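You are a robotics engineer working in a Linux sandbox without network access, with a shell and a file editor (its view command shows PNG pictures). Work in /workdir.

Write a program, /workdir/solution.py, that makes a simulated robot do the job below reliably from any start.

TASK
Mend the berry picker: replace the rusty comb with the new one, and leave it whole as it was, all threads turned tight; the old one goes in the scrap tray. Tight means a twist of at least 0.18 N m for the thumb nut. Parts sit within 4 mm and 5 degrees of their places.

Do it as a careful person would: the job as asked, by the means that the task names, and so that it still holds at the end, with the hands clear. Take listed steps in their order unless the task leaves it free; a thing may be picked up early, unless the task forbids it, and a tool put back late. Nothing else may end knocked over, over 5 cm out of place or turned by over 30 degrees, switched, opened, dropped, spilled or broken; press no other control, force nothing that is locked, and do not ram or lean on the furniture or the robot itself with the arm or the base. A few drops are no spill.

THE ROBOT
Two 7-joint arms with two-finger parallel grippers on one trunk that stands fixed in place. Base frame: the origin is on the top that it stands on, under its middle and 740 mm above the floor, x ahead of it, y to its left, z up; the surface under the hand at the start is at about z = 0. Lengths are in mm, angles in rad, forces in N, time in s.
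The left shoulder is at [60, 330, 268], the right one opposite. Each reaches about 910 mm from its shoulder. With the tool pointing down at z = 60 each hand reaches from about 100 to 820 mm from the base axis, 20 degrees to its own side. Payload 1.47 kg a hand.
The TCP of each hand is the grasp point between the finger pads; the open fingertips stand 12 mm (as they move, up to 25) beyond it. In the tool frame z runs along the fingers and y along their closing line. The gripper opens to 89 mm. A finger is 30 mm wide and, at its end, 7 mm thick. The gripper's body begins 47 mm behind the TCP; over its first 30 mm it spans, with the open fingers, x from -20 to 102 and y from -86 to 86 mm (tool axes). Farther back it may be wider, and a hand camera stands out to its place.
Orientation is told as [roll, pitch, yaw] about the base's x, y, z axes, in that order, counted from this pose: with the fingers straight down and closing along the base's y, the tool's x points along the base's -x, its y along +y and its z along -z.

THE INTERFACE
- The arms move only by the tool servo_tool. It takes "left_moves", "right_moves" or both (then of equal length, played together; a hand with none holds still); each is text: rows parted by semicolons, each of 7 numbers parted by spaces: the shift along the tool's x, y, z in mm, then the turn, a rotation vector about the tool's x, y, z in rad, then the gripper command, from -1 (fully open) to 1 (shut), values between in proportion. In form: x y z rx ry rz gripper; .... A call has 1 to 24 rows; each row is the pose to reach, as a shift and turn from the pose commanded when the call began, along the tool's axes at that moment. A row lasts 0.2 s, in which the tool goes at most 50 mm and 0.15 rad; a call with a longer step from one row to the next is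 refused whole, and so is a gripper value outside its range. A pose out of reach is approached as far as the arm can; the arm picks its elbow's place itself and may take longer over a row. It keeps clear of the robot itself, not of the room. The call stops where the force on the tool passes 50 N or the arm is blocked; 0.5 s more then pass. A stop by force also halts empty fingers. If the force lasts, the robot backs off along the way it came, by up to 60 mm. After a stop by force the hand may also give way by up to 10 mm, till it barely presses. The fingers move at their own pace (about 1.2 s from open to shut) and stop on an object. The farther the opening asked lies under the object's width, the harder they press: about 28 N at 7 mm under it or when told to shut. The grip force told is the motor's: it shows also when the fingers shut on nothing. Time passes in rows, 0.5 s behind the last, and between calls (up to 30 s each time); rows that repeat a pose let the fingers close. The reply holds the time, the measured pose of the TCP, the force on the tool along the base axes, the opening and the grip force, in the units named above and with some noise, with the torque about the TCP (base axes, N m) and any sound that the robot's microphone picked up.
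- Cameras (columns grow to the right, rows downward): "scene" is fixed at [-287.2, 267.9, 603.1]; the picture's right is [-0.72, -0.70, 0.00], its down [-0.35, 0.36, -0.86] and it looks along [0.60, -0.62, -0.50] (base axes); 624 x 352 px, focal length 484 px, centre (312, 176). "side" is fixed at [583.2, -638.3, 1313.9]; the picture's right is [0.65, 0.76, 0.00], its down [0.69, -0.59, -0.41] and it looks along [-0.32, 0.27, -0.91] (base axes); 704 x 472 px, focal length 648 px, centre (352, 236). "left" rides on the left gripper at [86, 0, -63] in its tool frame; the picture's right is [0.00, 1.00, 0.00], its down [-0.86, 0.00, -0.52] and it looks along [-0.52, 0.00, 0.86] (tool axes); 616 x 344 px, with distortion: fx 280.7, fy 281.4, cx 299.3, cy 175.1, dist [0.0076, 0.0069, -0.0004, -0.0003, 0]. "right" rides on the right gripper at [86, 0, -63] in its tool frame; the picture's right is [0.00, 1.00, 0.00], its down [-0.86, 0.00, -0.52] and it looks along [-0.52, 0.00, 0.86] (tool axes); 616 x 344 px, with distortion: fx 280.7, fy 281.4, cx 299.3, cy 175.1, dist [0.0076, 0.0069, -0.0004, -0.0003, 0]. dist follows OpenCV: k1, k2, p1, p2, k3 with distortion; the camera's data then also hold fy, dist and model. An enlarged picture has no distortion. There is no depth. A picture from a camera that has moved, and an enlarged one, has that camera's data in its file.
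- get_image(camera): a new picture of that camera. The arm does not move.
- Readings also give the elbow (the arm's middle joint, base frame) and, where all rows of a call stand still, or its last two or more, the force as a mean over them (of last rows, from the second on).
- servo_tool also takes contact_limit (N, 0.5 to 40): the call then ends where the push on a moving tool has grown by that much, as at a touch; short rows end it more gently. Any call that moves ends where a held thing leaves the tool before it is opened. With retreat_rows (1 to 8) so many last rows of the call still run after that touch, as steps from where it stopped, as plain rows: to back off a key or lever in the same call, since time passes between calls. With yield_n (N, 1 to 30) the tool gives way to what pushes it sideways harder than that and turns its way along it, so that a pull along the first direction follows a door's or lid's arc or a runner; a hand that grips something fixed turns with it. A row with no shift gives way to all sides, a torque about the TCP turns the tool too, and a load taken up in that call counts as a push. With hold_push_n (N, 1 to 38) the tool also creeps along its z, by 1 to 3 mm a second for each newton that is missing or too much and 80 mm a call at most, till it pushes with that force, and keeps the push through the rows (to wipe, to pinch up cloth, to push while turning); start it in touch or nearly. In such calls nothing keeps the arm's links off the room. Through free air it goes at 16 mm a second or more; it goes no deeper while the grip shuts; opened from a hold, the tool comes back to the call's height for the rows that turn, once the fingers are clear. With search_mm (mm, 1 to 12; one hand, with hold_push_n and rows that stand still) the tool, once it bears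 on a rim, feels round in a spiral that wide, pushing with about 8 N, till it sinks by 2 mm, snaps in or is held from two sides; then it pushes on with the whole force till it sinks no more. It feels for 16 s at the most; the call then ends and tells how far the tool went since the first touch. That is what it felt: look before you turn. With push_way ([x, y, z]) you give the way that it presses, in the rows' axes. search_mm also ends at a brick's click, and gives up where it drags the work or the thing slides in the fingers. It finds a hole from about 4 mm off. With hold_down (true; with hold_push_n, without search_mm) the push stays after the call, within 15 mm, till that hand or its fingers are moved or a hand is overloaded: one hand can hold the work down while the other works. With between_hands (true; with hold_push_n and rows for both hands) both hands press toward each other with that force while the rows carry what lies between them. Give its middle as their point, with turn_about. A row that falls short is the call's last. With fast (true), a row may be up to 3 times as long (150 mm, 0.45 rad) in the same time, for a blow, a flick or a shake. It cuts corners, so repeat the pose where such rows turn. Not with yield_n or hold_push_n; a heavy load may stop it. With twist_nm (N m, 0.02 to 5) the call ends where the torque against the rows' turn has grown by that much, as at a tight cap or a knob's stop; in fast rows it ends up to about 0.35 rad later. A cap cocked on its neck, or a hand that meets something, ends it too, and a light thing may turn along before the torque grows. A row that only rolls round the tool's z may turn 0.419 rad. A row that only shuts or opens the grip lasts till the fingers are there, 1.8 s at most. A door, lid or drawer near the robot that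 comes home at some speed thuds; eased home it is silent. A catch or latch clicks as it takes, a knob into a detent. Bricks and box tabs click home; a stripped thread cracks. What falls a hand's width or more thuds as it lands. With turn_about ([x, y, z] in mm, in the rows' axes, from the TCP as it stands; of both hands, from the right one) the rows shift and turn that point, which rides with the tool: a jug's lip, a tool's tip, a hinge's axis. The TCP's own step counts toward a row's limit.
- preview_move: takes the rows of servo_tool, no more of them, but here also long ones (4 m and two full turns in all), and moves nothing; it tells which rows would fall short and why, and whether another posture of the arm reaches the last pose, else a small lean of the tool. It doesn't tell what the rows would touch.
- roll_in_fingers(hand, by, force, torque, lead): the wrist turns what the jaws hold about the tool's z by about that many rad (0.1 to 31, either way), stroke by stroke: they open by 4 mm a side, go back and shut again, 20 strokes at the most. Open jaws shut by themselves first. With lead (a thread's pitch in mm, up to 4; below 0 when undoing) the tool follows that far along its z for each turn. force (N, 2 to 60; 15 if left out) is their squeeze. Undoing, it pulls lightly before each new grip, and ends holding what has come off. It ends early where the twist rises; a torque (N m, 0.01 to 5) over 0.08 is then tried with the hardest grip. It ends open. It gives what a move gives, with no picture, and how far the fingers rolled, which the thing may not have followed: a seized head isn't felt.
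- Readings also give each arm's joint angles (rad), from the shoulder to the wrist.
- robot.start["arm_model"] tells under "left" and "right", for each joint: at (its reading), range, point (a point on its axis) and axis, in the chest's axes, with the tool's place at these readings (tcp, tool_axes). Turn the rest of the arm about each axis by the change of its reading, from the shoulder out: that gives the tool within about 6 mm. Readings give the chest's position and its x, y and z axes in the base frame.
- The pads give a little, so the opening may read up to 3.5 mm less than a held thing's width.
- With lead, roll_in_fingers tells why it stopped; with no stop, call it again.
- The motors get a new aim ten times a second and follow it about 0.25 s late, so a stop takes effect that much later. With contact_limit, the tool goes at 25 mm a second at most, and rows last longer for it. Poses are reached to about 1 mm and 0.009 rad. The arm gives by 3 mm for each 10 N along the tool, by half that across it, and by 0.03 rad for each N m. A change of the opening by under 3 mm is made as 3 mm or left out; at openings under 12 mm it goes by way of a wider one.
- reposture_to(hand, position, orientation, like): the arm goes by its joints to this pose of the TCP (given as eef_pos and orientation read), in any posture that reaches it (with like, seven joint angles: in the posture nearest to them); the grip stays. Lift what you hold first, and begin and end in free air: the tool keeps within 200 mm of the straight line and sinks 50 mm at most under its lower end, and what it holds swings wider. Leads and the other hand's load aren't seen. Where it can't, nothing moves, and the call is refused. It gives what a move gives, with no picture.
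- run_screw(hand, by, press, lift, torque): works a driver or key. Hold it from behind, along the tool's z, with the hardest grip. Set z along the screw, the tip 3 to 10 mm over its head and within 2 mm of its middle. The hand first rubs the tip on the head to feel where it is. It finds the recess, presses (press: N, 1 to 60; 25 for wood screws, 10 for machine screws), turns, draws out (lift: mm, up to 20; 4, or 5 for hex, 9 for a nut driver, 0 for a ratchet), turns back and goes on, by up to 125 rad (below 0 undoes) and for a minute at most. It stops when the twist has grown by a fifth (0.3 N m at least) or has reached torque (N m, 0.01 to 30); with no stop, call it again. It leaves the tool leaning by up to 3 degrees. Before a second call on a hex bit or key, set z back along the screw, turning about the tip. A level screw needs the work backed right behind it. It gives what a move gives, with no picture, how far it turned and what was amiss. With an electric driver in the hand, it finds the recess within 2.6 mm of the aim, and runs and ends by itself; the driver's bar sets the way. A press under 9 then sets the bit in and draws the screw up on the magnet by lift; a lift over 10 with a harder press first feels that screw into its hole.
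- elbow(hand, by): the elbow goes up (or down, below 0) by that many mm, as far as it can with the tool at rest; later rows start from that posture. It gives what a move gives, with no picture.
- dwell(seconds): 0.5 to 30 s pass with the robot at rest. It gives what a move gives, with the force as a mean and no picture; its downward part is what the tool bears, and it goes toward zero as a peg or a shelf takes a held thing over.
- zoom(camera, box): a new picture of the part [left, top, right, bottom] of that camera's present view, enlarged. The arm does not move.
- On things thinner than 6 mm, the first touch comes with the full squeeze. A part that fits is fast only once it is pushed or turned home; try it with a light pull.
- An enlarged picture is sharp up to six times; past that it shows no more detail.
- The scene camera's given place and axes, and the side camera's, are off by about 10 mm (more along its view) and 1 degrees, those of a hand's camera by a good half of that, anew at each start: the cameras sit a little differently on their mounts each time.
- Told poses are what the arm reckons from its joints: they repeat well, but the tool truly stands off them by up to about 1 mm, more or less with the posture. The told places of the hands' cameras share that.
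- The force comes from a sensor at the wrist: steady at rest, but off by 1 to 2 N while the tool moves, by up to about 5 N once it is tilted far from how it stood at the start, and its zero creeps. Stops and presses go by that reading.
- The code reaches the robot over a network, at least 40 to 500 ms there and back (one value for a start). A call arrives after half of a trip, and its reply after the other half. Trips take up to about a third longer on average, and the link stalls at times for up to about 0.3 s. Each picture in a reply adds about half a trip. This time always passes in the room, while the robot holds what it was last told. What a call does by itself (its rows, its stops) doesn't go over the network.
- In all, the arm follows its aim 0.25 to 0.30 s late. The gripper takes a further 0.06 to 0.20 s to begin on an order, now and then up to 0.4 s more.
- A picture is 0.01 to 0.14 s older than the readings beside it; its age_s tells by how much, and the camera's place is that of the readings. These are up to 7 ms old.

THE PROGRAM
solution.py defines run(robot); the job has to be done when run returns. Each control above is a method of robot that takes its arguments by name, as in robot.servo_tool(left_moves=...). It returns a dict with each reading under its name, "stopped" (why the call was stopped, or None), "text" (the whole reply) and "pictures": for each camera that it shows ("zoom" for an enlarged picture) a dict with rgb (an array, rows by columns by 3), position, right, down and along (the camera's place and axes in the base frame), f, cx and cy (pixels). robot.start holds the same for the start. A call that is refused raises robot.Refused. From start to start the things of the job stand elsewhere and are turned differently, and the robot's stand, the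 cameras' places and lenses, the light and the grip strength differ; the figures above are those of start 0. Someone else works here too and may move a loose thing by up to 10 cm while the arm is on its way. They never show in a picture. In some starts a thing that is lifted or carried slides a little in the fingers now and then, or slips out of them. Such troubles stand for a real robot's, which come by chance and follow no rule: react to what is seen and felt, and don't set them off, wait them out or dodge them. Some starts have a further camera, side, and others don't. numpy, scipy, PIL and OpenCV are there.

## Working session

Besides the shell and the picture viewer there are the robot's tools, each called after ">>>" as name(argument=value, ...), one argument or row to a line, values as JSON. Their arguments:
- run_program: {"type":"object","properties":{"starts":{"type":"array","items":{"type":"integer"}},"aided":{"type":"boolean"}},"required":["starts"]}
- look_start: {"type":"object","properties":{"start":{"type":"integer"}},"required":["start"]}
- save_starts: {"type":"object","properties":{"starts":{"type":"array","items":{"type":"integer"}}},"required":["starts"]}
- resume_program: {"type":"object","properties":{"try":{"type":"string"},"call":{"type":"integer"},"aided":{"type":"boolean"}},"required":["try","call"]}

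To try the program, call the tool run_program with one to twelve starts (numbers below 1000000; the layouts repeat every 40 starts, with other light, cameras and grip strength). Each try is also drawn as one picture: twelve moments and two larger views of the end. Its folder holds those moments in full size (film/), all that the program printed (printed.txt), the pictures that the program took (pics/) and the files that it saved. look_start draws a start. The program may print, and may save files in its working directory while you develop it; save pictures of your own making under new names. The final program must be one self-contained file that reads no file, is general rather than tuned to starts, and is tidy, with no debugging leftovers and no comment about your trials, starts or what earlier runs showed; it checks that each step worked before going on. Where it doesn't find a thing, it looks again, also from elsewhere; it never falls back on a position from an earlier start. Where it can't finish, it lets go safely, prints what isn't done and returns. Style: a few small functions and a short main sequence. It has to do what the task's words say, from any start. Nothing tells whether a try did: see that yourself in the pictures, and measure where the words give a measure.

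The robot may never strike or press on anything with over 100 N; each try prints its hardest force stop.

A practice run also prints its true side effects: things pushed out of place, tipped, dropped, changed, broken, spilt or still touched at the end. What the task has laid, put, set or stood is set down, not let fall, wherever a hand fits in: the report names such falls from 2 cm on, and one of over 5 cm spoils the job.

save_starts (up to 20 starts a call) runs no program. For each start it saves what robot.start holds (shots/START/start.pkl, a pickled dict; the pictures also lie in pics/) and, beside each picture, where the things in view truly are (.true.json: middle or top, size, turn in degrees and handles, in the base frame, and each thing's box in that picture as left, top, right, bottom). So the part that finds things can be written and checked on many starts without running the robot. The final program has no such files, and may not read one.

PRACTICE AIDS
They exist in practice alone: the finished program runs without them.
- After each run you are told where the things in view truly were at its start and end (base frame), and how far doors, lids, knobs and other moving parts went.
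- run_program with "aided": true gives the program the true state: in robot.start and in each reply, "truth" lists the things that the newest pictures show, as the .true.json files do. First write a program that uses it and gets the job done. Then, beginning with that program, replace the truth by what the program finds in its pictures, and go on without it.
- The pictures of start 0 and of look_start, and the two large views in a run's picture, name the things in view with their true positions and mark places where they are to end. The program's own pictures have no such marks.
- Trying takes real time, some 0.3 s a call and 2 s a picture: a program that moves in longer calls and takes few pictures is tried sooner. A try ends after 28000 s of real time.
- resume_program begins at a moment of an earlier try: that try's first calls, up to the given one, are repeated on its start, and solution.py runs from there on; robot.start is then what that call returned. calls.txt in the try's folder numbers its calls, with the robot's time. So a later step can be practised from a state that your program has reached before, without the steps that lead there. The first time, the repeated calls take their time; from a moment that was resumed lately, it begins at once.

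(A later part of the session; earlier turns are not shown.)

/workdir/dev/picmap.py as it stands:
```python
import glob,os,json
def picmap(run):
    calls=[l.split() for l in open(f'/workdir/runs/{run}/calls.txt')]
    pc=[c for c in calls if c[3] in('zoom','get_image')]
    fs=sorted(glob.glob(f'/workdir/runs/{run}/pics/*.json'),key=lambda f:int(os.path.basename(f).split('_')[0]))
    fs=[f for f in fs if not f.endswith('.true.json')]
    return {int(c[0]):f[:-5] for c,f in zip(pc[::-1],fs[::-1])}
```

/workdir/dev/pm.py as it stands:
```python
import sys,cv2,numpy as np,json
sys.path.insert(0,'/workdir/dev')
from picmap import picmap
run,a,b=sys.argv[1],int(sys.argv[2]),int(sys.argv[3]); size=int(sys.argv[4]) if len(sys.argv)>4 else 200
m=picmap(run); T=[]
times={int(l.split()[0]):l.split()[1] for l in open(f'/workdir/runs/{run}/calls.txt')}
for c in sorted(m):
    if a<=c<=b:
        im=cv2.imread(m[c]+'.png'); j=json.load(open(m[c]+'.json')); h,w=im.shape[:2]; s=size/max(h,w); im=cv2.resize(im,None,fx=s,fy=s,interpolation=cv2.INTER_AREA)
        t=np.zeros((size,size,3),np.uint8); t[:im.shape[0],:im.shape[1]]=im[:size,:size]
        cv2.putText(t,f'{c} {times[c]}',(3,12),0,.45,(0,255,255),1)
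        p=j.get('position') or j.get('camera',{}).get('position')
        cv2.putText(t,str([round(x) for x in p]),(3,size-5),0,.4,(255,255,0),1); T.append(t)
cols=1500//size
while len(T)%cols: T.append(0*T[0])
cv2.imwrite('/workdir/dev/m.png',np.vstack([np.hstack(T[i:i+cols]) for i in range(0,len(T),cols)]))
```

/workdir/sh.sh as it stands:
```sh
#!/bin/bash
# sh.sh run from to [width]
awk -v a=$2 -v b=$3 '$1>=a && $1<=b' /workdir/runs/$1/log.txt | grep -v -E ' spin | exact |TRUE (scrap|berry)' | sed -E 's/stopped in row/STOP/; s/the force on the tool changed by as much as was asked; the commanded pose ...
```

>>> run_program(
  starts=[220],
  aided=true,
)

```text
start 220: the program ran to its end; ended at 196 s after 112 calls; force stops 0; side effects: none; picture: runs/041_start220/film.png
truly, at the start (base frame, mm): new comb middle [182.0, 90.0, 7.0], turned -160.0 degrees; picker hood middle [265.0, 250.0, 51.0], turned -90.0 degrees; picker handle middle [267.0, 250.0, 106.0], turned -90.0 degrees; thumb nut middle [220.0, 296.0, 92.0], turned -90.0 degrees; thumb nut middle [220.0, 204.0, 92.0], turned -90.0 degrees; rusty comb middle [178.0, 250.0, 19.0], turned -90.0 degrees; scrap tray top [275.0, -145.0, 4.0], turned -117.0 degrees; picker leaflet middle [588.0, 101.0, 133.0], turned -94.0 degrees; berry punnet middle [620.0, 550.0, 35.0], turned -90.0 degrees; picker sole middle [265.0, 250.0, 49.0], turned -90.0 degrees; scrap tray middle [275.0, -145.0, 11.0], turned -117.0 degrees
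truly, at the end (base frame, mm): new comb middle [182.0, 90.0, 7.0], turned -160.0 degrees; picker hood middle [266.0, 249.0, 51.0], turned 90.0 degrees; picker handle middle [264.0, 249.0, 106.0], turned 90.0 degrees; thumb nut middle [311.0, 203.0, 92.0], turned 90.0 degrees; thumb nut middle [311.0, 295.0, 92.0], turned 90.0 degrees; rusty comb middle [353.0, 249.0, 19.0], turned 90.0 degrees; scrap tray top [275.0, -145.0, 4.0], turned -117.0 degrees; picker sole middle [266.0, 249.0, 49.0], turned 90.0 degrees; picker leaflet middle [588.0, 101.0, 133.0], turned -94.0 degrees; berry punnet middle [620.0, 550.0, 35.0], turned -90.0 degrees
^^^^^^^^^^^^^^^^^^^^^^^^^^^^^^^^^^^^^
  File "solution.py", line 1227, in call
    if _S['calls'] > _CAP: raise SystemError('cap')
                           ^^^^^^^^^^^^^^^^^^^^^^^^
SystemError: cap
```

```bash
cd /workdir; ./sh.sh 041_start220 46 112 210; grep -h "turned\|slide" runs/03[034]_start*/log.txt | grep turned | cut -c1-120 | head -40
```

```text
 46 75.9 way picker 3.14 0
 48 99.7 feel 256.0 True [243.5 251.6 258.0] [0.002 0.0 -3.136] F[-0.4 -0.2 0.7] w42.2 g0.1 
 51 101.0 holes picker 0.69 [[0.7 0.29] [0.68 0.27]] [[0.0 -0.12] [0.0 -0.25]] 91.88
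 51 101.0 rise picker 0.0 -0.0
 52 103.3 feel 196.0 True [244.1 250.8 196.2] [0.0 -0.007 -3.133] F[0.0 0.1 0.2] w42.2 g0.0 
 55 104.7 holes picker 0.70 [[0.74 0.21] [0.67 0.2]] [[-0.12 0.0] [-0.12 -0.12]] 91.88
 55 104.7 rise picker 0.0 0.0
 60 113.9 feel 146.0 True [244.2 250.1 146.1] [-0.002 0.005 3.142] F[0.4 -0.2 -0.1] w37.8 g0.0 
 61 115.8 grasp picker [244.2 250.2 146.5] [-0.004 0.005 3.142] F[0.2 -0.2 0.0] w22.1 g27.7 
 62 116.9 TRUE picker hood (265.0 249.0 51.0) -90.0 0
 62 116.9 TRUE picker handle (267.0 249.0 106.0) -90.0 0
 62 116.9 TRUE thumb nut (220.0 295.0 93.0) -90.0 0
 62 116.9 TRUE thumb nut (220.0 203.0 93.0) -90.0 0
 62 116.9 TRUE rusty comb (178.0 249.0 19.0) -90.0 0
 62 116.9 TRUE picker sole (265.0 249.0 49.0) -90.0 0
 63 118.4 TRUE picker hood (265.0 250.0 53.0) -90.0 0
 63 118.4 TRUE picker handle (267.0 250.0 108.0) -90.0 0
 63 118.4 TRUE thumb nut (220.0 296.0 94.0) -90.0 0
 63 118.4 TRUE thumb nut (220.0 204.0 94.0) -90.0 0
 63 118.4 TRUE rusty comb (178.0 250.0 21.0) -90.0 0
 63 118.4 TRUE picker sole (265.0 250.0 50.0) -90.0 0
 66 119.7 holes picker 0.76 [[0.73 0.21] [0.79 0.27]] [[0.12 0.5] [0.12 -0.12]] 91.38
 66 119.7 in hand picker [[-0.63 -0.18 0.75] [-0.63 -0.19 0.75]] [244.2 249.6 148.4] [-0.004 0.005 3.142] F[0.2 -0.1 -5.8] w22.1 g28.1 
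 67 122.0 TRUE picker hood (260.0 249.0 65.0) -90.0 5
 67 122.0 TRUE picker handle (257.0 249.0 120.0) -90.0 5
 67 122.0 TRUE thumb nut (212.0 296.0 103.0) -90.0 5
 67 122.0 TRUE thumb nut (211.0 204.0 103.0) -90.0 5
 67 122.0 TRUE rusty comb (176.0 249.0 26.0) -90.0 5
 67 122.0 TRUE picker sole (260.0 249.0 63.0) -90.0 5
 68 123.8 TRUE picker hood (278.0 250.0 66.0) -90.0 5
 68 123.8 TRUE picker handle (275.0 250.0 121.0) -90.0 5
 68 123.8 TRUE thumb nut (229.0 296.0 103.0) -90.0 5
 68 123.8 TRUE thumb nut (229.0 204.0 104.0) -90.0 5
 68 123.8 TRUE rusty comb (194.0 250.0 27.0) -90.0 5
 68 123.8 TRUE picker sole (278.0 250.0 64.0) -90.0 5
 69 124.9 TRUE picker hood (278.0 249.0 80.0) -90.0 5
 69 124.9 TRUE picker handle (275.0 249.0 135.0) -90.0 5
 69 124.9 TRUE thumb nut (230.0 295.0 117.0) -90.0 5
 69 124.9 TRUE thumb nut (229.0 203.0 118.0) -90.0 5
 69 124.9 TRUE rusty comb (194.0 249.0 41.0) -90.0 5
 69 124.9 TRUE picker sole (278.0 249.0 78.0) -90.0 5
 70 131.2 TRUE picker hood (254.0 253.0 81.0) 89.0 6
 70 131.2 TRUE picker handle (257.0 250.0 136.0) 89.0 6
 70 131.2 TRUE thumb nut (302.0 204.0 116.0) 89.0 6
 70 131.2 TRUE thumb nut (303.0 296.0 121.0) 89.0 6
 70 131.2 TRUE rusty comb (338.0 254.0 42.0) 89.0 6
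 70 131.2 TRUE picker sole (254.0 253.0 79.0) 89.0 6
 71 133.6 TRUE picker hood (254.0 253.0 69.0) 89.0 6
 71 133.6 TRUE picker handle (257.0 249.0 124.0) 89.0 6
 71 133.6 TRUE thumb nut (301.0 204.0 103.0) 89.0 6
 71 133.6 TRUE thumb nut (303.0 296.0 109.0) 89.0 6
 71 133.6 TRUE rusty comb (338.0 254.0 29.0) 89.0 6
 71 133.6 TRUE picker sole (254.0 253.0 66.0) 89.0 6
 71 133.6 feel 159.7 True [281.4 247.1 162.2] [0.058 0.091 -0.009] F[0.1 0.1 -5.8] w22.1 g27.8 
 72 136.7 TRUE picker hood (254.0 254.0 62.0) 89.0 6
 72 136.7 TRUE picker handle (257.0 250.0 117.0) 89.0 6
 72 136.7 TRUE thumb nut (302.0 205.0 97.0) 89.0 6
 72 136.7 TRUE thumb nut (303.0 297.0 103.0) 89.0 6
 72 136.7 TRUE rusty comb (338.0 255.0 23.0) 89.0 6
 72 136.7 TRUE picker sole (254.0 254.0 60.0) 89.0 6
 72 136.7 stop right [281.5 247.7 155.7] [0.061 0.087 -0.009] F[-0.2 -0.8 -3.3] w22.1 g28.1 STOP 11 (right hand): 
 73 138.0 feel 143.7 False [281.6 247.8 155.7] [0.059 0.087 -0.009] F[0.1 -0.5 -4.6] w22.1 g28.2 
 74 139.0 TRUE picker hood (254.0 254.0 64.0) 89.0 6
 74 139.0 TRUE picker handle (257.0 250.0 119.0) 89.0 6
 74 139.0 TRUE thumb nut (302.0 205.0 99.0) 89.0 6
 74 139.0 TRUE thumb nut (303.0 297.0 104.0) 89.0 6
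 74 139.0 TRUE rusty comb (338.0 255.0 25.0) 89.0 6
 74 139.0 TRUE picker sole (254.0 254.0 62.0) 89.0 6
 75 142.0 TRUE picker hood (254.0 245.0 66.0) 90.0 7
 75 142.0 TRUE picker handle (257.0 241.0 120.0) 90.0 7
 75 142.0 TRUE thumb nut (302.0 196.0 99.0) 90.0 7
 75 142.0 TRUE thumb nut (303.0 288.0 107.0) 90.0 7
 75 142.0 TRUE rusty comb (338.0 247.0 26.0) 89.0 7
 75 142.0 TRUE picker sole (254.0 245.0 63.0) 90.0 7
 75 142.0 stop right [281.9 237.9 159.3] [0.065 0.089 -0.002] F[-0.4 1.3 -5.1] w22.1 g28.1 STOP 10 (right hand): 
 76 143.4 TRUE picker hood (254.0 245.0 65.0) 90.0 7
 76 143.4 TRUE thumb nut (303.0 288.0 106.0) 90.0 7
 76 143.4 TRUE rusty comb (338.0 248.0 26.0) 90.0 7
 76 143.4 slide (([293.59 246.66 -3.14]) (10.668445829035136)) [281.6 237.7 158.8] [0.065 0.089 0.002] F[0.7 2.3 -4.7] w22.1 g28.0 
 77 144.4 TRUE picker hood (254.0 248.0 61.0) 90.0 5
 77 144.4 TRUE picker handle (257.0 247.0 116.0) 90.0 5
 77 144.4 TRUE thumb nut (302.0 201.0 97.0) 90.0 5
 77 144.4 TRUE thumb nut (302.0 293.0 99.0) 90.0 5
 77 144.4 TRUE rusty comb (337.0 248.0 21.0) 90.0 6
 77 144.4 TRUE picker sole (253.0 248.0 59.0) 90.0 5
 78 147.2 TRUE picker hood (254.0 249.0 57.0) 90.0 5
 78 147.2 TRUE picker handle (257.0 249.0 112.0) 90.0 5
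 78 147.2 TRUE thumb nut (302.0 203.0 94.0) 90.0 5
 78 147.2 TRUE thumb nut (303.0 295.0 95.0) 90.0 5
 78 147.2 TRUE rusty comb (338.0 249.0 18.0) 90.0 5
 78 147.2 TRUE picker sole (254.0 249.0 55.0) 90.0 5
 78 147.2 stop right [281.8 248.6 150.9] [-0.007 0.094 -0.002] F[0.1 1.5 -4.3] w22.1 g28.4 STOP 10 (right hand): 
 79 148.5 TRUE picker handle (257.0 248.0 112.0) 90.0 5
 79 148.5 TRUE thumb nut (302.0 202.0 94.0) 90.0 5
 79 148.5 TRUE thumb nut (302.0 294.0 95.0) 90.0 5
 79 148.5 feel 143.7 False [281.6 247.8 151.0] [-0.002 0.094 -0.002] F[-0.2 2.2 -4.9] w22.1 g27.6 
 80 149.6 TRUE picker hood (254.0 248.0 60.0) 90.0 5
 80 149.6 TRUE picker handle (257.0 248.0 114.0) 90.0 5
 80 149.6 TRUE thumb nut (302.0 202.0 96.0) 90.0 5
 80 149.6 TRUE thumb nut (302.0 294.0 98.0) 90.0 5
 80 149.6 TRUE rusty comb (338.0 249.0 20.0) 90.0 5
 80 149.6 TRUE picker sole (254.0 248.0 57.0) 90.0 5
 81 153.4 TRUE picker hood (271.0 248.0 60.0) 90.0 6
 81 153.4 TRUE picker handle (274.0 248.0 115.0) 90.0 6
 81 153.4 TRUE thumb nut (319.0 202.0 97.0) 90.0 6
 81 153.4 TRUE thumb nut (320.0 294.0 98.0) 90.0 6
 81 153.4 TRUE rusty comb (354.0 249.0 20.0) 90.0 6
 81 153.4 TRUE picker sole (270.0 248.0 58.0) 90.0 6
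 81 153.4 stop right [299.3 247.7 154.1] [-0.005 0.105 0.0] F[-1.4 1.1 -6.0] w22.1 g28.1 STOP 15 (right hand): 
 82 154.8 TRUE picker hood (271.0 248.0 61.0) 90.0 6
 82 154.8 TRUE thumb nut (320.0 202.0 97.0) 90.0 6
 82 154.8 TRUE picker sole (271.0 248.0 58.0) 90.0 6
 82 154.8 slide (([308.86 246.32 -3.14]) (5.600803989846696)) [299.7 247.5 154.2] [-0.004 0.108 0.0] F[-1.7 1.4 -5.8] w22.1 g27.6 
 83 155.8 TRUE picker hood (266.0 248.0 53.0) 90.0 1
 83 155.8 TRUE picker handle (263.0 247.0 108.0) 90.0 1
 83 155.8 TRUE thumb nut (310.0 201.0 94.0) 90.0 1
 83 155.8 TRUE thumb nut (310.0 293.0 95.0) 90.0 1
 83 155.8 TRUE rusty comb (353.0 248.0 22.0) 90.0 1
 83 155.8 TRUE picker sole (266.0 248.0 51.0) 90.0 1
 84 158.5 TRUE picker hood (266.0 249.0 52.0) 90.0 1
 84 158.5 TRUE picker handle (264.0 248.0 107.0) 90.0 1
 84 158.5 TRUE thumb nut (311.0 202.0 93.0) 90.0 1
 84 158.5 TRUE thumb nut (311.0 294.0 94.0) 90.0 1
 84 158.5 TRUE rusty comb (353.0 249.0 20.0) 90.0 1
 84 158.5 TRUE picker sole (266.0 249.0 49.0) 90.0 1
 84 158.5 stop right [284.9 247.9 148.0] [0.004 -0.009 0.0] F[0.5 3.0 -5.3] w22.1 g27.9 STOP 8 (right hand): 
 85 159.8 TRUE picker hood (266.0 248.0 52.0) 90.0 1
 85 159.8 TRUE picker sole (266.0 248.0 50.0) 90.0 1
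 85 159.8 feel 140.7 False [284.9 247.5 148.2] [0.007 -0.01 0.0] F[1.5 3.8 -3.9] w22.1 g27.5 
 86 161.7 TRUE picker hood (266.0 249.0 51.0) 90.0 0
 86 161.7 TRUE picker handle (264.0 249.0 106.0) 90.0 0
 86 161.7 TRUE thumb nut (311.0 203.0 92.0) 90.0 0
 86 161.7 TRUE thumb nut (311.0 295.0 92.0) 90.0 0
 86 161.7 TRUE rusty comb (353.0 249.0 19.0) 90.0 0
 86 161.7 TRUE picker sole (266.0 249.0 49.0) 90.0 0
 88 163.0 way picker 3.14 0
 90 166.3 feel 256.0 True [284.4 247.2 254.8] [-0.012 -0.007 -0.002] F[0.4 -0.2 -0.1] w41.9 g0.0 
 93 167.6 holes picker 0.56 [[0.53 0.26] [0.59 0.26]] [[-1.5 1.38] [-1.5 1.25]] 92.12
 93 167.6 rise picker 0.0 0.25
 94 170.0 feel 196.0 True [286.2 249.7 196.4] [0.0 0.0 -0.005] F[0.0 -0.4 0.1] w41.9 g0.1 
 97 171.4 holes picker 0.61 [[0.59 0.17] [0.62 0.19]] [[0.25 0.38] [0.38 0.38]] 92.0
 97 171.4 rise picker 0.0 0.25
 97 171.4 turned True [310.3 249.62 -3.14] [309.2 250.23 3.14] 0.0
 97 171.4 == 2 remove
 100 178.7 feel 222 True [310.2 295.6 221.8] [-0.004 -0.002 -1.564] F[0.2 0.1 0.1] w35.8 g0.0 
 102 180.1 holes thumb nut 0.60 [[0.6 0.29]] [[-0.12 0.0]] 0.0
 102 180.1 rise thumb nut 84 0.0
 104 185.5 feel 162 True [310.8 295.2 160.9] [0.0 -0.002 -1.574] F[0.4 -0.5 0.4] w35.8 g0.0 
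 106 186.9 holes thumb nut 0.65 [[0.65 0.22]] [[0.0 -0.38]] 0.0
 106 186.9 rise thumb nut 84 1.75
 101  171.9   turned True [313.18 249.01   3.13] [311.56 249.94   3.13] 0.0
 690 1568.3   turned True [219.28 250.61  -0.01] [221.18 248.5    6.28] 0.0
  97  132.7   turned True [310.47 248.38   3.14] [309.67 249.51   3.14] 0.0
 103  143.8   turned True [311.   249.25   3.14] [309.88 250.48   3.14] 0.0
  99  133.5   turned True [310.51 248.59   3.13] [309.86 249.17   3.14] 0.0
  97  131.4   turned True [310.41 249.09   3.14] [309.69 250.4    3.14] 0.0
 592 1262.0   preview [ 117. -222.   28.] 1.26 2 left hand would fall short: row 1, 2 (row 1: the arm would meet the oth
 593 1262.0   preview [ 117. -222.   28.] 2.51 4 left hand would fall short: row 3, 4 (row 3: the arm would meet the oth
 594 1262.0   preview [ 117. -222.   28.] 0.63 3 left hand would fall short: row 2, 3 (row 2: the arm would meet the oth
 595 1262.0   preview [ 117. -222.   28.] 3.14 5 left hand would fall short: row 4, 5 (row 4: the arm would meet the oth
 596 1262.0   preview [ 117. -222.   28.] 0.0 4 left hand would fall short: row 3, 4 (row 3: the arm would meet the othe
 598 1262.0   preview [ 117. -222.   28.] 5.65 5 left hand would fall short: row 4, 5 (row 4: the arm would meet the oth
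 600 1262.0   preview [ 117. -222.   28.] 2.13 3 left hand would fall short: row 2, 3 (row 2: the arm would meet the oth
 601 1262.0   preview [ 117. -222.   28.] 1.63 2 left hand would fall short: row 1, 2 (row 1: the arm would meet the oth
 602 1262.0   preview [ 117. -222.   28.] 1.51 2 left hand would fall short: row 1, 2 (row 1: the arm would meet the oth
 603 1262.0   preview [ 117. -222.   28.] 2.26 3 left hand would fall short: row 2, 3 (row 2: the arm would meet the oth
 604 1262.0   preview [ 117. -222.   28.] 1.01 2 left hand would fall short: row 1, 2 (row 1: the arm would meet the oth
 605 1262.0   preview [ 117. -222.   28.] 0.88 2 left hand would fall short: row 1, 2 (row 1: the arm would meet the oth
 606 1262.0   preview [ 117. -222.   28.] 2.76 4 left hand would fall short: row 3, 4 (row 3: the arm would meet the oth
 607 1262.0   preview [ 117. -222.   28.] 2.89 4 left hand would fall short: row 3, 4 (row 3: the arm would meet the oth
 608 1262.0   preview [ 117. -222.   28.] 0.38 3 left hand would fall short: row 2, 3 (row 2: the arm would meet the oth
 609 1262.0   preview [ 117. -222.   28.] 0.25 3 left hand would fall short: row 2, 3 (row 2: the arm would meet the oth
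 610 1262.0   preview [ 117. -222.   28.] 3.39 5 left hand would fall short: row 5 (row 5: the arm would meet the robot'
 612 1262.0   preview [ 117. -222.   28.] -0.25 4 left hand would fall short: row 3, 4 (row 3: the arm would meet the ot
 613 1262.0   preview [ 117. -222.   28.] 5.9 5 left hand would fall short: row 4, 5 (row 4: the arm would meet the othe
 616 1262.0   preview [ 117. -222.   28.] 5.4 5 left hand would fall short: row 4, 5 (row 4: the arm would meet the othe
 617 1262.0   preview [ 117. -222.   28.] 5.28 6 left hand would fall short: row 5, 6 (row 5: the arm would meet the oth
 618 1262.0   preview [ 117. -222.   28.] 2.01 3 left hand would fall short: row 2, 3 (row 2: the arm would meet the oth
 619 1262.0   preview [ 117. -222.   28.] 1.76 3 left hand would fall short: row 2, 3 (row 2: the arm would meet the oth
 620 1262.0   preview [ 117. -222.   28.] 1.38 2 left hand would fall short: row 1, 2 (row 1: the arm would meet the oth
 621 1262.0   preview [ 117. -222.   28.] 1.13 2 left hand would fall short: row 1, 2 (row 1: the arm would meet the oth
 622 1262.0   preview [ 117. -222.   28.] 2.38 4 left hand would fall short: row 3, 4 (row 3: the arm would meet the oth
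 623 1262.0   preview [ 117. -222.   28.] 0.76 3 left hand would fall short: row 2, 3 (row 2: the arm would meet the oth
 624 1262.0   preview [ 117. -222.   28.] 2.64 4 left hand would fall short: row 3, 4 (row 3: the arm would meet the oth
 625 1262.0   preview [ 117. -222.   28.] 0.5 3 left hand would fall short: row 2, 3 (row 2: the arm would meet the othe
 626 1262.0   preview [ 117. -222.   28.] 3.01 5 left hand would fall short: row 4, 5 (row 4: the arm would meet the oth
 627 1262.0   preview [ 117. -222.   28.] 0.13 4 left hand would fall short: row 3, 4 (row 3: the arm would meet the oth
 628 1262.0   preview [ 117. -222.   28.] 3.27 5 left hand would fall short: row 4, 5 (row 4: the arm would meet the oth
 629 1262.0   preview [ 117. -222.   28.] 6.15 4 left hand would fall short: row 3, 4 (row 3: the arm would meet the oth
 631 1262.0   preview [ 117. -222.   28.] -0.5 5 left hand would fall short: row 4, 5 (row 4: the arm would meet the oth
```

```bash
cd /workdir && paste <(sed -n 64,103p runs/040_start220/calls.txt) <(sed -n 64,103p runs/041_start220/calls.txt); python3 dev/pm.py 040_start220 46 102 370
```

```text
64 119.5 s servo_tool	64 119.7 s dwell
65 121.3 s servo_tool	65 120.1 s zoom
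66 122.4 s servo_tool	66 120.6 s zoom
67 123.7 s dwell	67 122.0 s servo_tool
68 125.1 s dwell	68 123.8 s servo_tool
69 125.5 s zoom	69 124.9 s servo_tool
70 126.0 s zoom	70 131.2 s servo_tool
71 127.2 s servo_tool	71 133.6 s servo_tool
72 128.4 s servo_tool	72 136.7 s servo_tool
73 129.6 s servo_tool	73 138.0 s dwell
74 135.2 s servo_tool	74 139.0 s servo_tool
75 136.8 s servo_tool	75 142.0 s servo_tool
76 139.8 s servo_tool	76 143.4 s dwell
77 141.1 s dwell	77 144.4 s servo_tool
78 142.3 s servo_tool	78 147.2 s servo_tool
79 145.6 s servo_tool	79 148.5 s dwell
80 146.9 s dwell	80 149.6 s servo_tool
81 148.2 s servo_tool	81 153.4 s servo_tool
82 151.3 s servo_tool	82 154.8 s dwell
83 152.7 s dwell	83 155.8 s servo_tool
84 153.8 s servo_tool	84 158.5 s servo_tool
85 156.2 s servo_tool	85 159.8 s dwell
86 157.5 s dwell	86 161.7 s servo_tool
87 158.6 s servo_tool	87 163.0 s servo_tool
88 159.9 s dwell	88 163.3 s preview_move
89 162.6 s servo_tool	89 165.0 s servo_tool
90 163.9 s dwell	90 166.3 s servo_tool
91 165.4 s servo_tool	91 167.6 s dwell
92 166.7 s servo_tool	92 168.1 s zoom
93 167.0 s preview_move	93 168.6 s zoom
94 168.7 s servo_tool	94 170.0 s servo_tool
95 169.9 s servo_tool	95 171.4 s dwell
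96 171.3 s dwell	96 171.7 s zoom
97 171.6 s zoom	97 172.2 s zoom
98 172.1 s zoom	98 173.9 s servo_tool
99 173.6 s servo_tool	99 177.2 s servo_tool
100 174.9 s dwell	100 178.7 s servo_tool
101 175.3 s zoom	101 180.1 s dwell
102 175.8 s zoom	102 180.4 s zoom
103 177.7 s servo_tool	103 181.7 s servo_tool
```

View /workdir/runs/040_start220/film/03_169s.png

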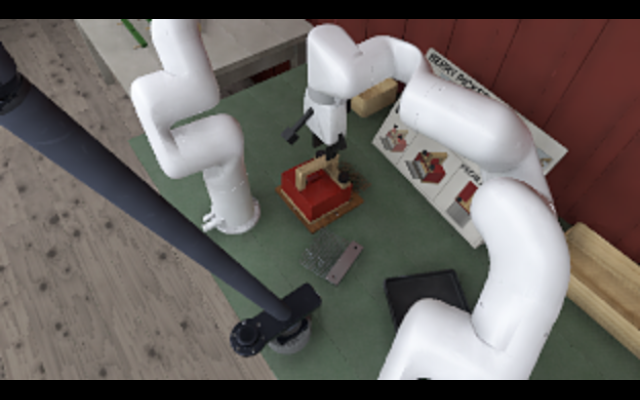

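```bash
cd /workdir; wc -l src/*.py; cat build.sh; cat src/a_head.py; cat src/c_arm.py
```

```text
  127 src/a_head.py
  155 src/b_see.py
  165 src/c_arm.py
  716 src/d_job.py
   83 src/z_debug.py
 1246 total
#!/bin/bash
# ./build.sh dev|final
cd /workdir
if [ "$1" = final ]; then cat src/a_head.py src/b_see.py src/c_arm.py src/d_job.py | grep -v '#D$' > solution.py
else cat src/a_head.py src/b_see.py src/c_arm.py src/d_job.py src/z_debug.py $2 > solution.py; fi
python3 -m py_compile solution.py && wc -l solution.py
"""Mends the berry picker: takes it apart, scraps the rusty comb and builds it up with the new one.

Lengths are in mm, angles in rad, forces in N. A part's pose is (x, y, yaw): the point midway
between its holes, and the way from there to its back, that is, away from the tines.
"""
import itertools
from dataclasses import dataclass, replace

import cv2
import numpy as np
from scipy import ndimage
from scipy.optimize import least_squares
from scipy.spatial.transform import Rotation

TURN = 2 * np.pi
DOWN = Rotation.from_matrix(np.diag([-1.0, 1.0, -1.0]))  # the tool at roll = pitch = yaw = 0
SPAN = 92.0           # from stud to stud
CLEAR = 190.0         # height of the TCP at which the fingers pass over everything on the table
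LANE = 270.0          # the x along which the hand crosses the table, short of what stands at its far side
STROKE = TURN / 5     # what a nut is turned by in one grip: two of its ten flats
LEAD = 1.0            # the studs' thread
THREAD = 6.0          # how far a nut runs on it
NOD = 0.09            # the tilt, tines down, at which the sole's back edge passes over the frame
LEAN = 0.06           # the tilt to one side at which one corner of the sole dips into it
SAG = 45.0            # how much lower a part may hang that sits askew in the fingers
FINGER_CORNER = (-15.0, 0.0, 25.0)  # the corner of the fingertips that is away from the camera, in the tool's axes
LEVELS = (0.0, 25.0, 50.0, 75.0, 100.0)  # the heights at which a fallen part is looked for
TRIES = 8
CELL = 3.0            # grid of the table maps
GRID = np.stack(np.meshgrid(np.arange(-30, 660, CELL), np.arange(-720, 720, CELL), indexing="ij"), -1)


class Trouble(Exception):
    """A step did not work out."""


class OutOfReach(Trouble):
    """A loose part is not where the arm can get at it."""


@dataclass(eq=False)
class Part:
    """What a part looks like and how it is held."""
    name: str
    top: float             # height of its holes' rims over its underside
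    crown: float = 0.0     # its height where it is held
    rims: tuple = ()       # circles seen at a hole: radius, depth (of a sunk one only the far half shows)
    patches: tuple = ()    # colour, height(s), from x, to x, from |y|, to |y|
    holes: tuple = (-SPAN / 2, SPAN / 2)
    seat: float = 0.0      # height of its underside on the picker
    aside: float = 0.0     # how far beside the picker's middle it sits
    grip: tuple = (0, 0)   # the TCP when holding it: behind the holes, over its underside
    width: float = 0.0     # between the jaws
    turns: tuple = (0.0,)  # the yaws of the tool, counted from the part's, at which it can be held
    hollow: float = 0.0    # how far over its underside the studs first meet it
    travel: float = 120.0  # height of its underside while it is carried
    middle: float = 0.0    # how far behind the holes its middle lies
    radius: float = 0.0    # what it takes up round its middle
    room: float = 105.0    # the free table that it and the hand need there
    likeness: float = 0.8  # the least match of its patches that is worth a closer look
    spot: np.ndarray = None  # the pose on the table that is kept free for it
    pose: np.ndarray = None
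    level: float = 0.0     # the present height of its underside
    mounted: bool = True
    missed: tuple = ()     # the yaws at which the hand met with something on its way down to it

    @property
    def round(self):
        return len(self.holes) == 1

    @property
    def perched(self):
        """Whether it has fallen on top of something, where it may lie aslant."""
        return not self.mounted and self.level > 6

    def rim_points(self, pose=None):
        x, y, yaw = self.pose if pose is None else pose
        return np.array([[*([x, y] + d * heading(yaw + TURN / 4)), self.level + self.top] for d in self.holes])


NEW_COMB = Part("new comb", top=14, crown=14, rims=((4.05, 0),), seat=12, grip=(0, 31), width=32, middle=-42, radius=88,
                turns=(TURN / 4, -TURN / 4), mounted=False,
                patches=(("steel", 14, -13, 13, 0, 58), ("not wires", 14, -13, 13, 0, 58), ("wires", 4, -90, -20, 0, 48),
                         ("not steel", 7, 21, 33, 0, 58), ("not steel", 7, -15, 15, 66, 78)))
OLD_COMB = replace(NEW_COMB, name="rusty comb", mounted=True,
                   patches=(("rust", 14, -13, 13, 0, 58), ("rust", 14, -13, 13, 30, 58), ("brown", 4, -90, -20, 0, 48),
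                            ("not rust", 7, 21, 33, 0, 58), ("not rust", 7, -15, 15, 66, 78)))
NUT = Part("thumb nut", top=17, crown=17, rims=((3.3, 0),), holes=(0.0,), seat=84, level=84, grip=(0, 28), width=28,
           turns=tuple(np.arange(10) * TURN / 10), travel=162, radius=28, likeness=0.9,
           patches=(("dark", 17, -10, 10, 0, 10), ("not dark", 8, -8, 12, 20, 28), ("not dark", 8, -30, -22, 0, 22)))
NUTS = tuple(replace(NUT, aside=aside) for aside in (-SPAN / 2, SPAN / 2))
HANDLE = Part("handle", top=10, crown=64, rims=((4.0, 0),), seat=74, grip=(30, 72), width=22, middle=47, radius=88, room=92,
              patches=(("wood", 10, -10, 10, 20, 60), ("wood", 64, -8, 100, 0, 9),
                       ("not wood", 5, -30, -20, 20, 60), ("not wood", 5, 20, 30, 35, 60)))
HOOD = Part("hood", top=62, crown=78, rims=((4.3, 0), (4.2, 2)), seat=12, grip=(42, 89), width=14, hollow=60,
            middle=45, radius=95, room=100,
            patches=(("red", (0, 62), -13, 102, 0, 61), ("not red", (0, 62), -16, 105, 67, 79),
                     ("not red", (0, 62), -31, -19, 0, 64), ("not red", (0, 62), 108, 120, 0, 64)))
PICKER = Part("picker", top=101, crown=138, rims=NUT.rims, grip=(25, 146), width=22, turns=(TURN / 2,), travel=24, middle=45,
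              patches=(("dark", 101, -9, 9, 37, 55), ("red", 74, 25, 100, 30, 60), ("wood", 138, -8, 100, 0, 9)))
STUDS = Part("studs", top=97, rims=((2.0, 0), (3.0, 1)))
TRAY = Part("scrap tray", top=4, holes=(), radius=115, mounted=False, likeness=0.85,
            patches=(("dark", 12, -76, 76, 64, 76), ("dark", 12, 68, 80, 0, 72), ("dark", 12, -80, -68, 0, 72),
                     ("not table", 12, -70, 70, 0, 66), ("not dark", 12, -85, 85, 90, 102),
                     ("not dark", 12, 95, 107, 0, 80), ("not dark", 12, -107, -95, 0, 80)))


def heading(yaw):
    return np.array([np.cos(yaw), np.sin(yaw)])


def shifted(pose, back, aside=0.0):
    return pose + np.r_[back * heading(pose[2]) + aside * heading(pose[2] + TURN / 4), 0]


def wrap(angle):
    return (angle + np.pi) % TURN - np.pi


def attitude(yaw, pitch=0.0, roll=0.0):
    return Rotation.from_euler("xyz", [roll, pitch, yaw]) * DOWN


def pose_between(holes, yaw):
    """The pose of a part with these holes; a single hole leaves the yaw as it is."""
    across = holes[-1] - holes[0]
    return np.array([*holes.mean(0)[:2], np.arctan2(-across[0], across[1]) if len(holes) > 1 else yaw])


# ---------------------------------------------------------------- moving

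class Arm:
    """One arm with its hand and camera; pos and rot are the pose that it was last told."""

    def __init__(self, robot, hand):
        self.robot, self.hand, self.side = robot, hand, 1 if hand == "left" else -1
        self.shoulder = np.array(robot.start["arm_model"][hand]["point"][0][:2])
        self.reply, self.grip, self.fix, self.ready = robot.start, -1.0, np.zeros(6), False
        self.held, self.offset, self.turn = None, None, None  # a part, its place in the tool's axes, the tool's yaw from its own
        self.askew = False
        self.pos, self.rot = self.measured()
        self.first = (self.pos, self.rot, robot.start["pictures"][hand])

    def read(self, name):
        return np.array(self.reply[f"{self.hand}_{name}"], float)

    def measured(self):
        return self.read("eef_pos"), Rotation.from_euler("xyz", self.read("orientation")) * DOWN

    @property
    def yaw(self):
        return (self.rot * DOWN).as_euler("xyz")[2]

    def rest(self):
        self.reply = self.robot.dwell(seconds=0.5)

    def take_stock(self):
        """Comes to rest and counts on from the measured pose."""
        self.rest()
        self.pos, self.rot = self.measured()

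    def polar(self, pos, yaw):
        """Reach, bearing and height from the shoulder, and the wrist's turn, whose stop is at 0."""
        dx, dy = pos[:2] - self.shoulder
        return np.array([np.hypot(dx, dy), np.arctan2(dy, dx), pos[2], (yaw - np.arctan2(dy, dx)) % TURN])

    def path(self, pos, yaw, pitch=0.0, roll=0.0, step=45):
        """Poses that lead to the goal by way of the lane and round the arm's base, and keep the wrist off its stop."""
        start, goal = self.polar(self.pos, self.yaw), self.polar(np.array(pos), yaw)
        points = np.linspace(self.pos, pos, 100)
        ramps = np.max([end[0] - 2 * np.maximum(abs(points[:, 1] - end[1]) - 20, 0) for end in points[[0, -1]]], 0)
        points[:, 0] = np.minimum(points[:, 0], np.maximum(ramps, LANE))
        reach, bearing, z, _ = np.array([self.polar(point, 0) for point in points]).T
        xy = self.shoulder + (np.maximum(reach, min(230, start[0], goal[0])) * heading(bearing)).T
        turns = np.linspace([start[3], *(self.rot * DOWN).as_euler("xyz")[1::-1]], [goal[3], pitch, roll], 100)
        track = np.c_[xy, z, bearing + turns[:, 0], turns[:, 1:]]
        rows = np.r_[0, np.cumsum(np.linalg.norm(np.diff(track, axis=0) / np.repeat([step, 0.14], 3), axis=1))]
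        marks = np.linspace(0, rows[-1], int(rows[-1]) + 2)[1:]
        return [(row[:3], attitude(*row[3:])) for row in np.array([np.interp(marks, rows, column) for column in track.T]).T]

    def moves(self, poses, grips=None):
        back = self.rot.inv()
        rows = [[*back.apply(pos - self.pos), *(back * rot).as_rotvec(), grip]
                for (pos, rot), grip in zip(poses, grips or itertools.repeat(self.grip))]
        return {self.hand + "_moves": "; ".join(" ".join(f"{value:.4f}" for value in row) for row in rows)}

    def run(self, poses, grips=None, **options):
        """Goes through the poses; tells whether it got to the last one."""
        for i in range(0, len(poses), 24):
            self.reply = self.robot.servo_tool(**self.moves(poses[i:i + 24], grips), **options)
            self.pos, self.rot = poses[i:i + 24][-1]
            pos, rot = self.measured()
            if self.reply["stopped"] or np.linalg.norm(pos - self.pos) > 7 or (rot * self.rot.inv()).magnitude() > 0.05:
                log('  stop', self.hand, brief(self))  #D
                self.take_stock()
                return False
        return True

    def go(self, pos, yaw, pitch=0.0, roll=0.0):
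        if not self.run(self.path(pos, yaw, pitch, roll, 30 if self.held else 45)):
            raise Trouble(f"the {self.hand} hand did not get to {np.round(pos)}")

    def go_exactly(self, pos, *angles):
        for _ in range(3):
            self.go(pos, *angles)
            self.take_stock()
            log('  exact', (self.pos - pos).round(2), (self.rot * attitude(*angles).inv()).as_rotvec().round(3))  #D
            if np.linalg.norm((self.pos - pos)[:2]) < 0.45 and (self.rot * attitude(*angles).inv()).magnitude() < 0.007:
                return

    def line(self, pos, step):
        count = int(np.linalg.norm(pos - self.pos) / step) + 1
        return [(point, self.rot) for point in np.linspace(self.pos, pos, count + 1)[1:]]

    def to_height(self, z):
        if not self.run(self.line(np.r_[self.pos[:2], z], 30)):
            raise Trouble(f"the {self.hand} hand did not get to a height of {z:.0f}")

    def feel_to(self, z, step, force=3.0):
        """Moves up or down until something resists; tells whether the way was free."""
        free = abs(z - self.pos[2]) < 0.1 or self.run(self.line(np.r_[self.pos[:2], z], step), contact_limit=force)
        log('  feel', round(z, 1), free, brief(self))  #D
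        return free

    def jaws(self, opening):
        self.grip = max(-1.0, 1 - opening / 44.4)
        self.run([(self.pos, self.rot)] * 2)

    def holding(self):
        return self.held is not None and self.grip > 0 and -3 < self.read("width") - self.held.width < 7

    def load(self):
        """The pose and level of the held part."""
        x, y, level = self.pos + self.rot.apply(self.offset)
        return np.array([x, y, self.yaw - self.turn]), level

    @property
    def travel(self):
        """The level at which the held part is carried."""
        return self.held.travel + SAG * self.askew

    def reaches(self, pos, yaw):
        """Whether the hand can get to this pose from above."""
        if not 0.25 < self.polar(pos, yaw)[3] < TURN - 0.25:
            return False
        poses = self.path([*pos[:2], CLEAR], yaw)[::-4][::-1] + [(pos, attitude(yaw))]
        text = self.robot.preview_move(**self.moves(poses))["text"]  #D
        if "fall short" in text: log('  preview', np.round(pos), round(yaw, 2), len(poses), text.replace('\n', ' | ')[:400])  #D
        return "fall short" not in text  #D
        return "fall short" not in self.robot.preview_move(**self.moves(poses))["text"]

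    def swing(self, pos, yaw, joints):
        self.reply = self.robot.reposture_to(hand=self.hand, position=pos, orientation=[0, 0, yaw], like=joints)
        self.pos, self.rot = self.measured()

    def park(self):
        """Swings out to the side, with the bulge of the shoulder turned away from the table."""
        self.to_height(420)
        self.run(self.line(np.array([350, 600 * self.side, 420]), 45))
        self.swing([315, 837 * self.side, 420], -1.07 * self.side, [1.55, -0.35, -2.6, 1.3, 0, 1.5, 1.0])
        self.ready = False

    def get_ready(self):
        """Takes a posture with the elbow up and the wrist in the middle of its range."""
        self.to_height(420)
        self.swing([350, 200 * self.side, 400], np.pi, [0.4, -0.5, 0, 2.0, 0, 1.5, 0.4])
        self.ready = True

    def look(self):
        self.take_stock()
        return View(self.robot.get_image(camera=self.hand)["pictures"][self.hand], self.fix)

    def look_out(self, x, y, z=380):
        """A wide view of the table, with the camera over this point if it can get there."""
        self.run(self.line(np.r_[self.pos[:2], max(self.pos[2], z - 80)], 30))
        self.grip = self.grip if self.held else -1.0
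        self.run(self.path([x - 63, y, z], np.pi, 0.3))
        return self.look()

    def look_at(self, points, window):
        """An enlarged view of each point."""
        self.take_stock()
        first_pos, first_rot, first_picture = self.first
        views = []
        for point in points:
            corners = point + (window + 6) * np.array([[1, 1, 0], [1, -1, 0], [-1, 1, 0], [-1, -1, 0]])
            pixels = View(first_picture, self.fix).pixels((first_rot * self.rot.inv()).apply(corners - self.pos) + first_pos)
            size = np.array(first_picture["rgb"].shape[1::-1])
            box = np.r_[np.clip(pixels.min(0), 0, size - 20), np.clip(pixels.max(0), 20, size)]
            views.append(View(self.robot.zoom(camera=self.hand, box=[int(v) for v in box])["pictures"]["zoom"], self.fix))
            keep(views[-1], point)  #D
        return views
```

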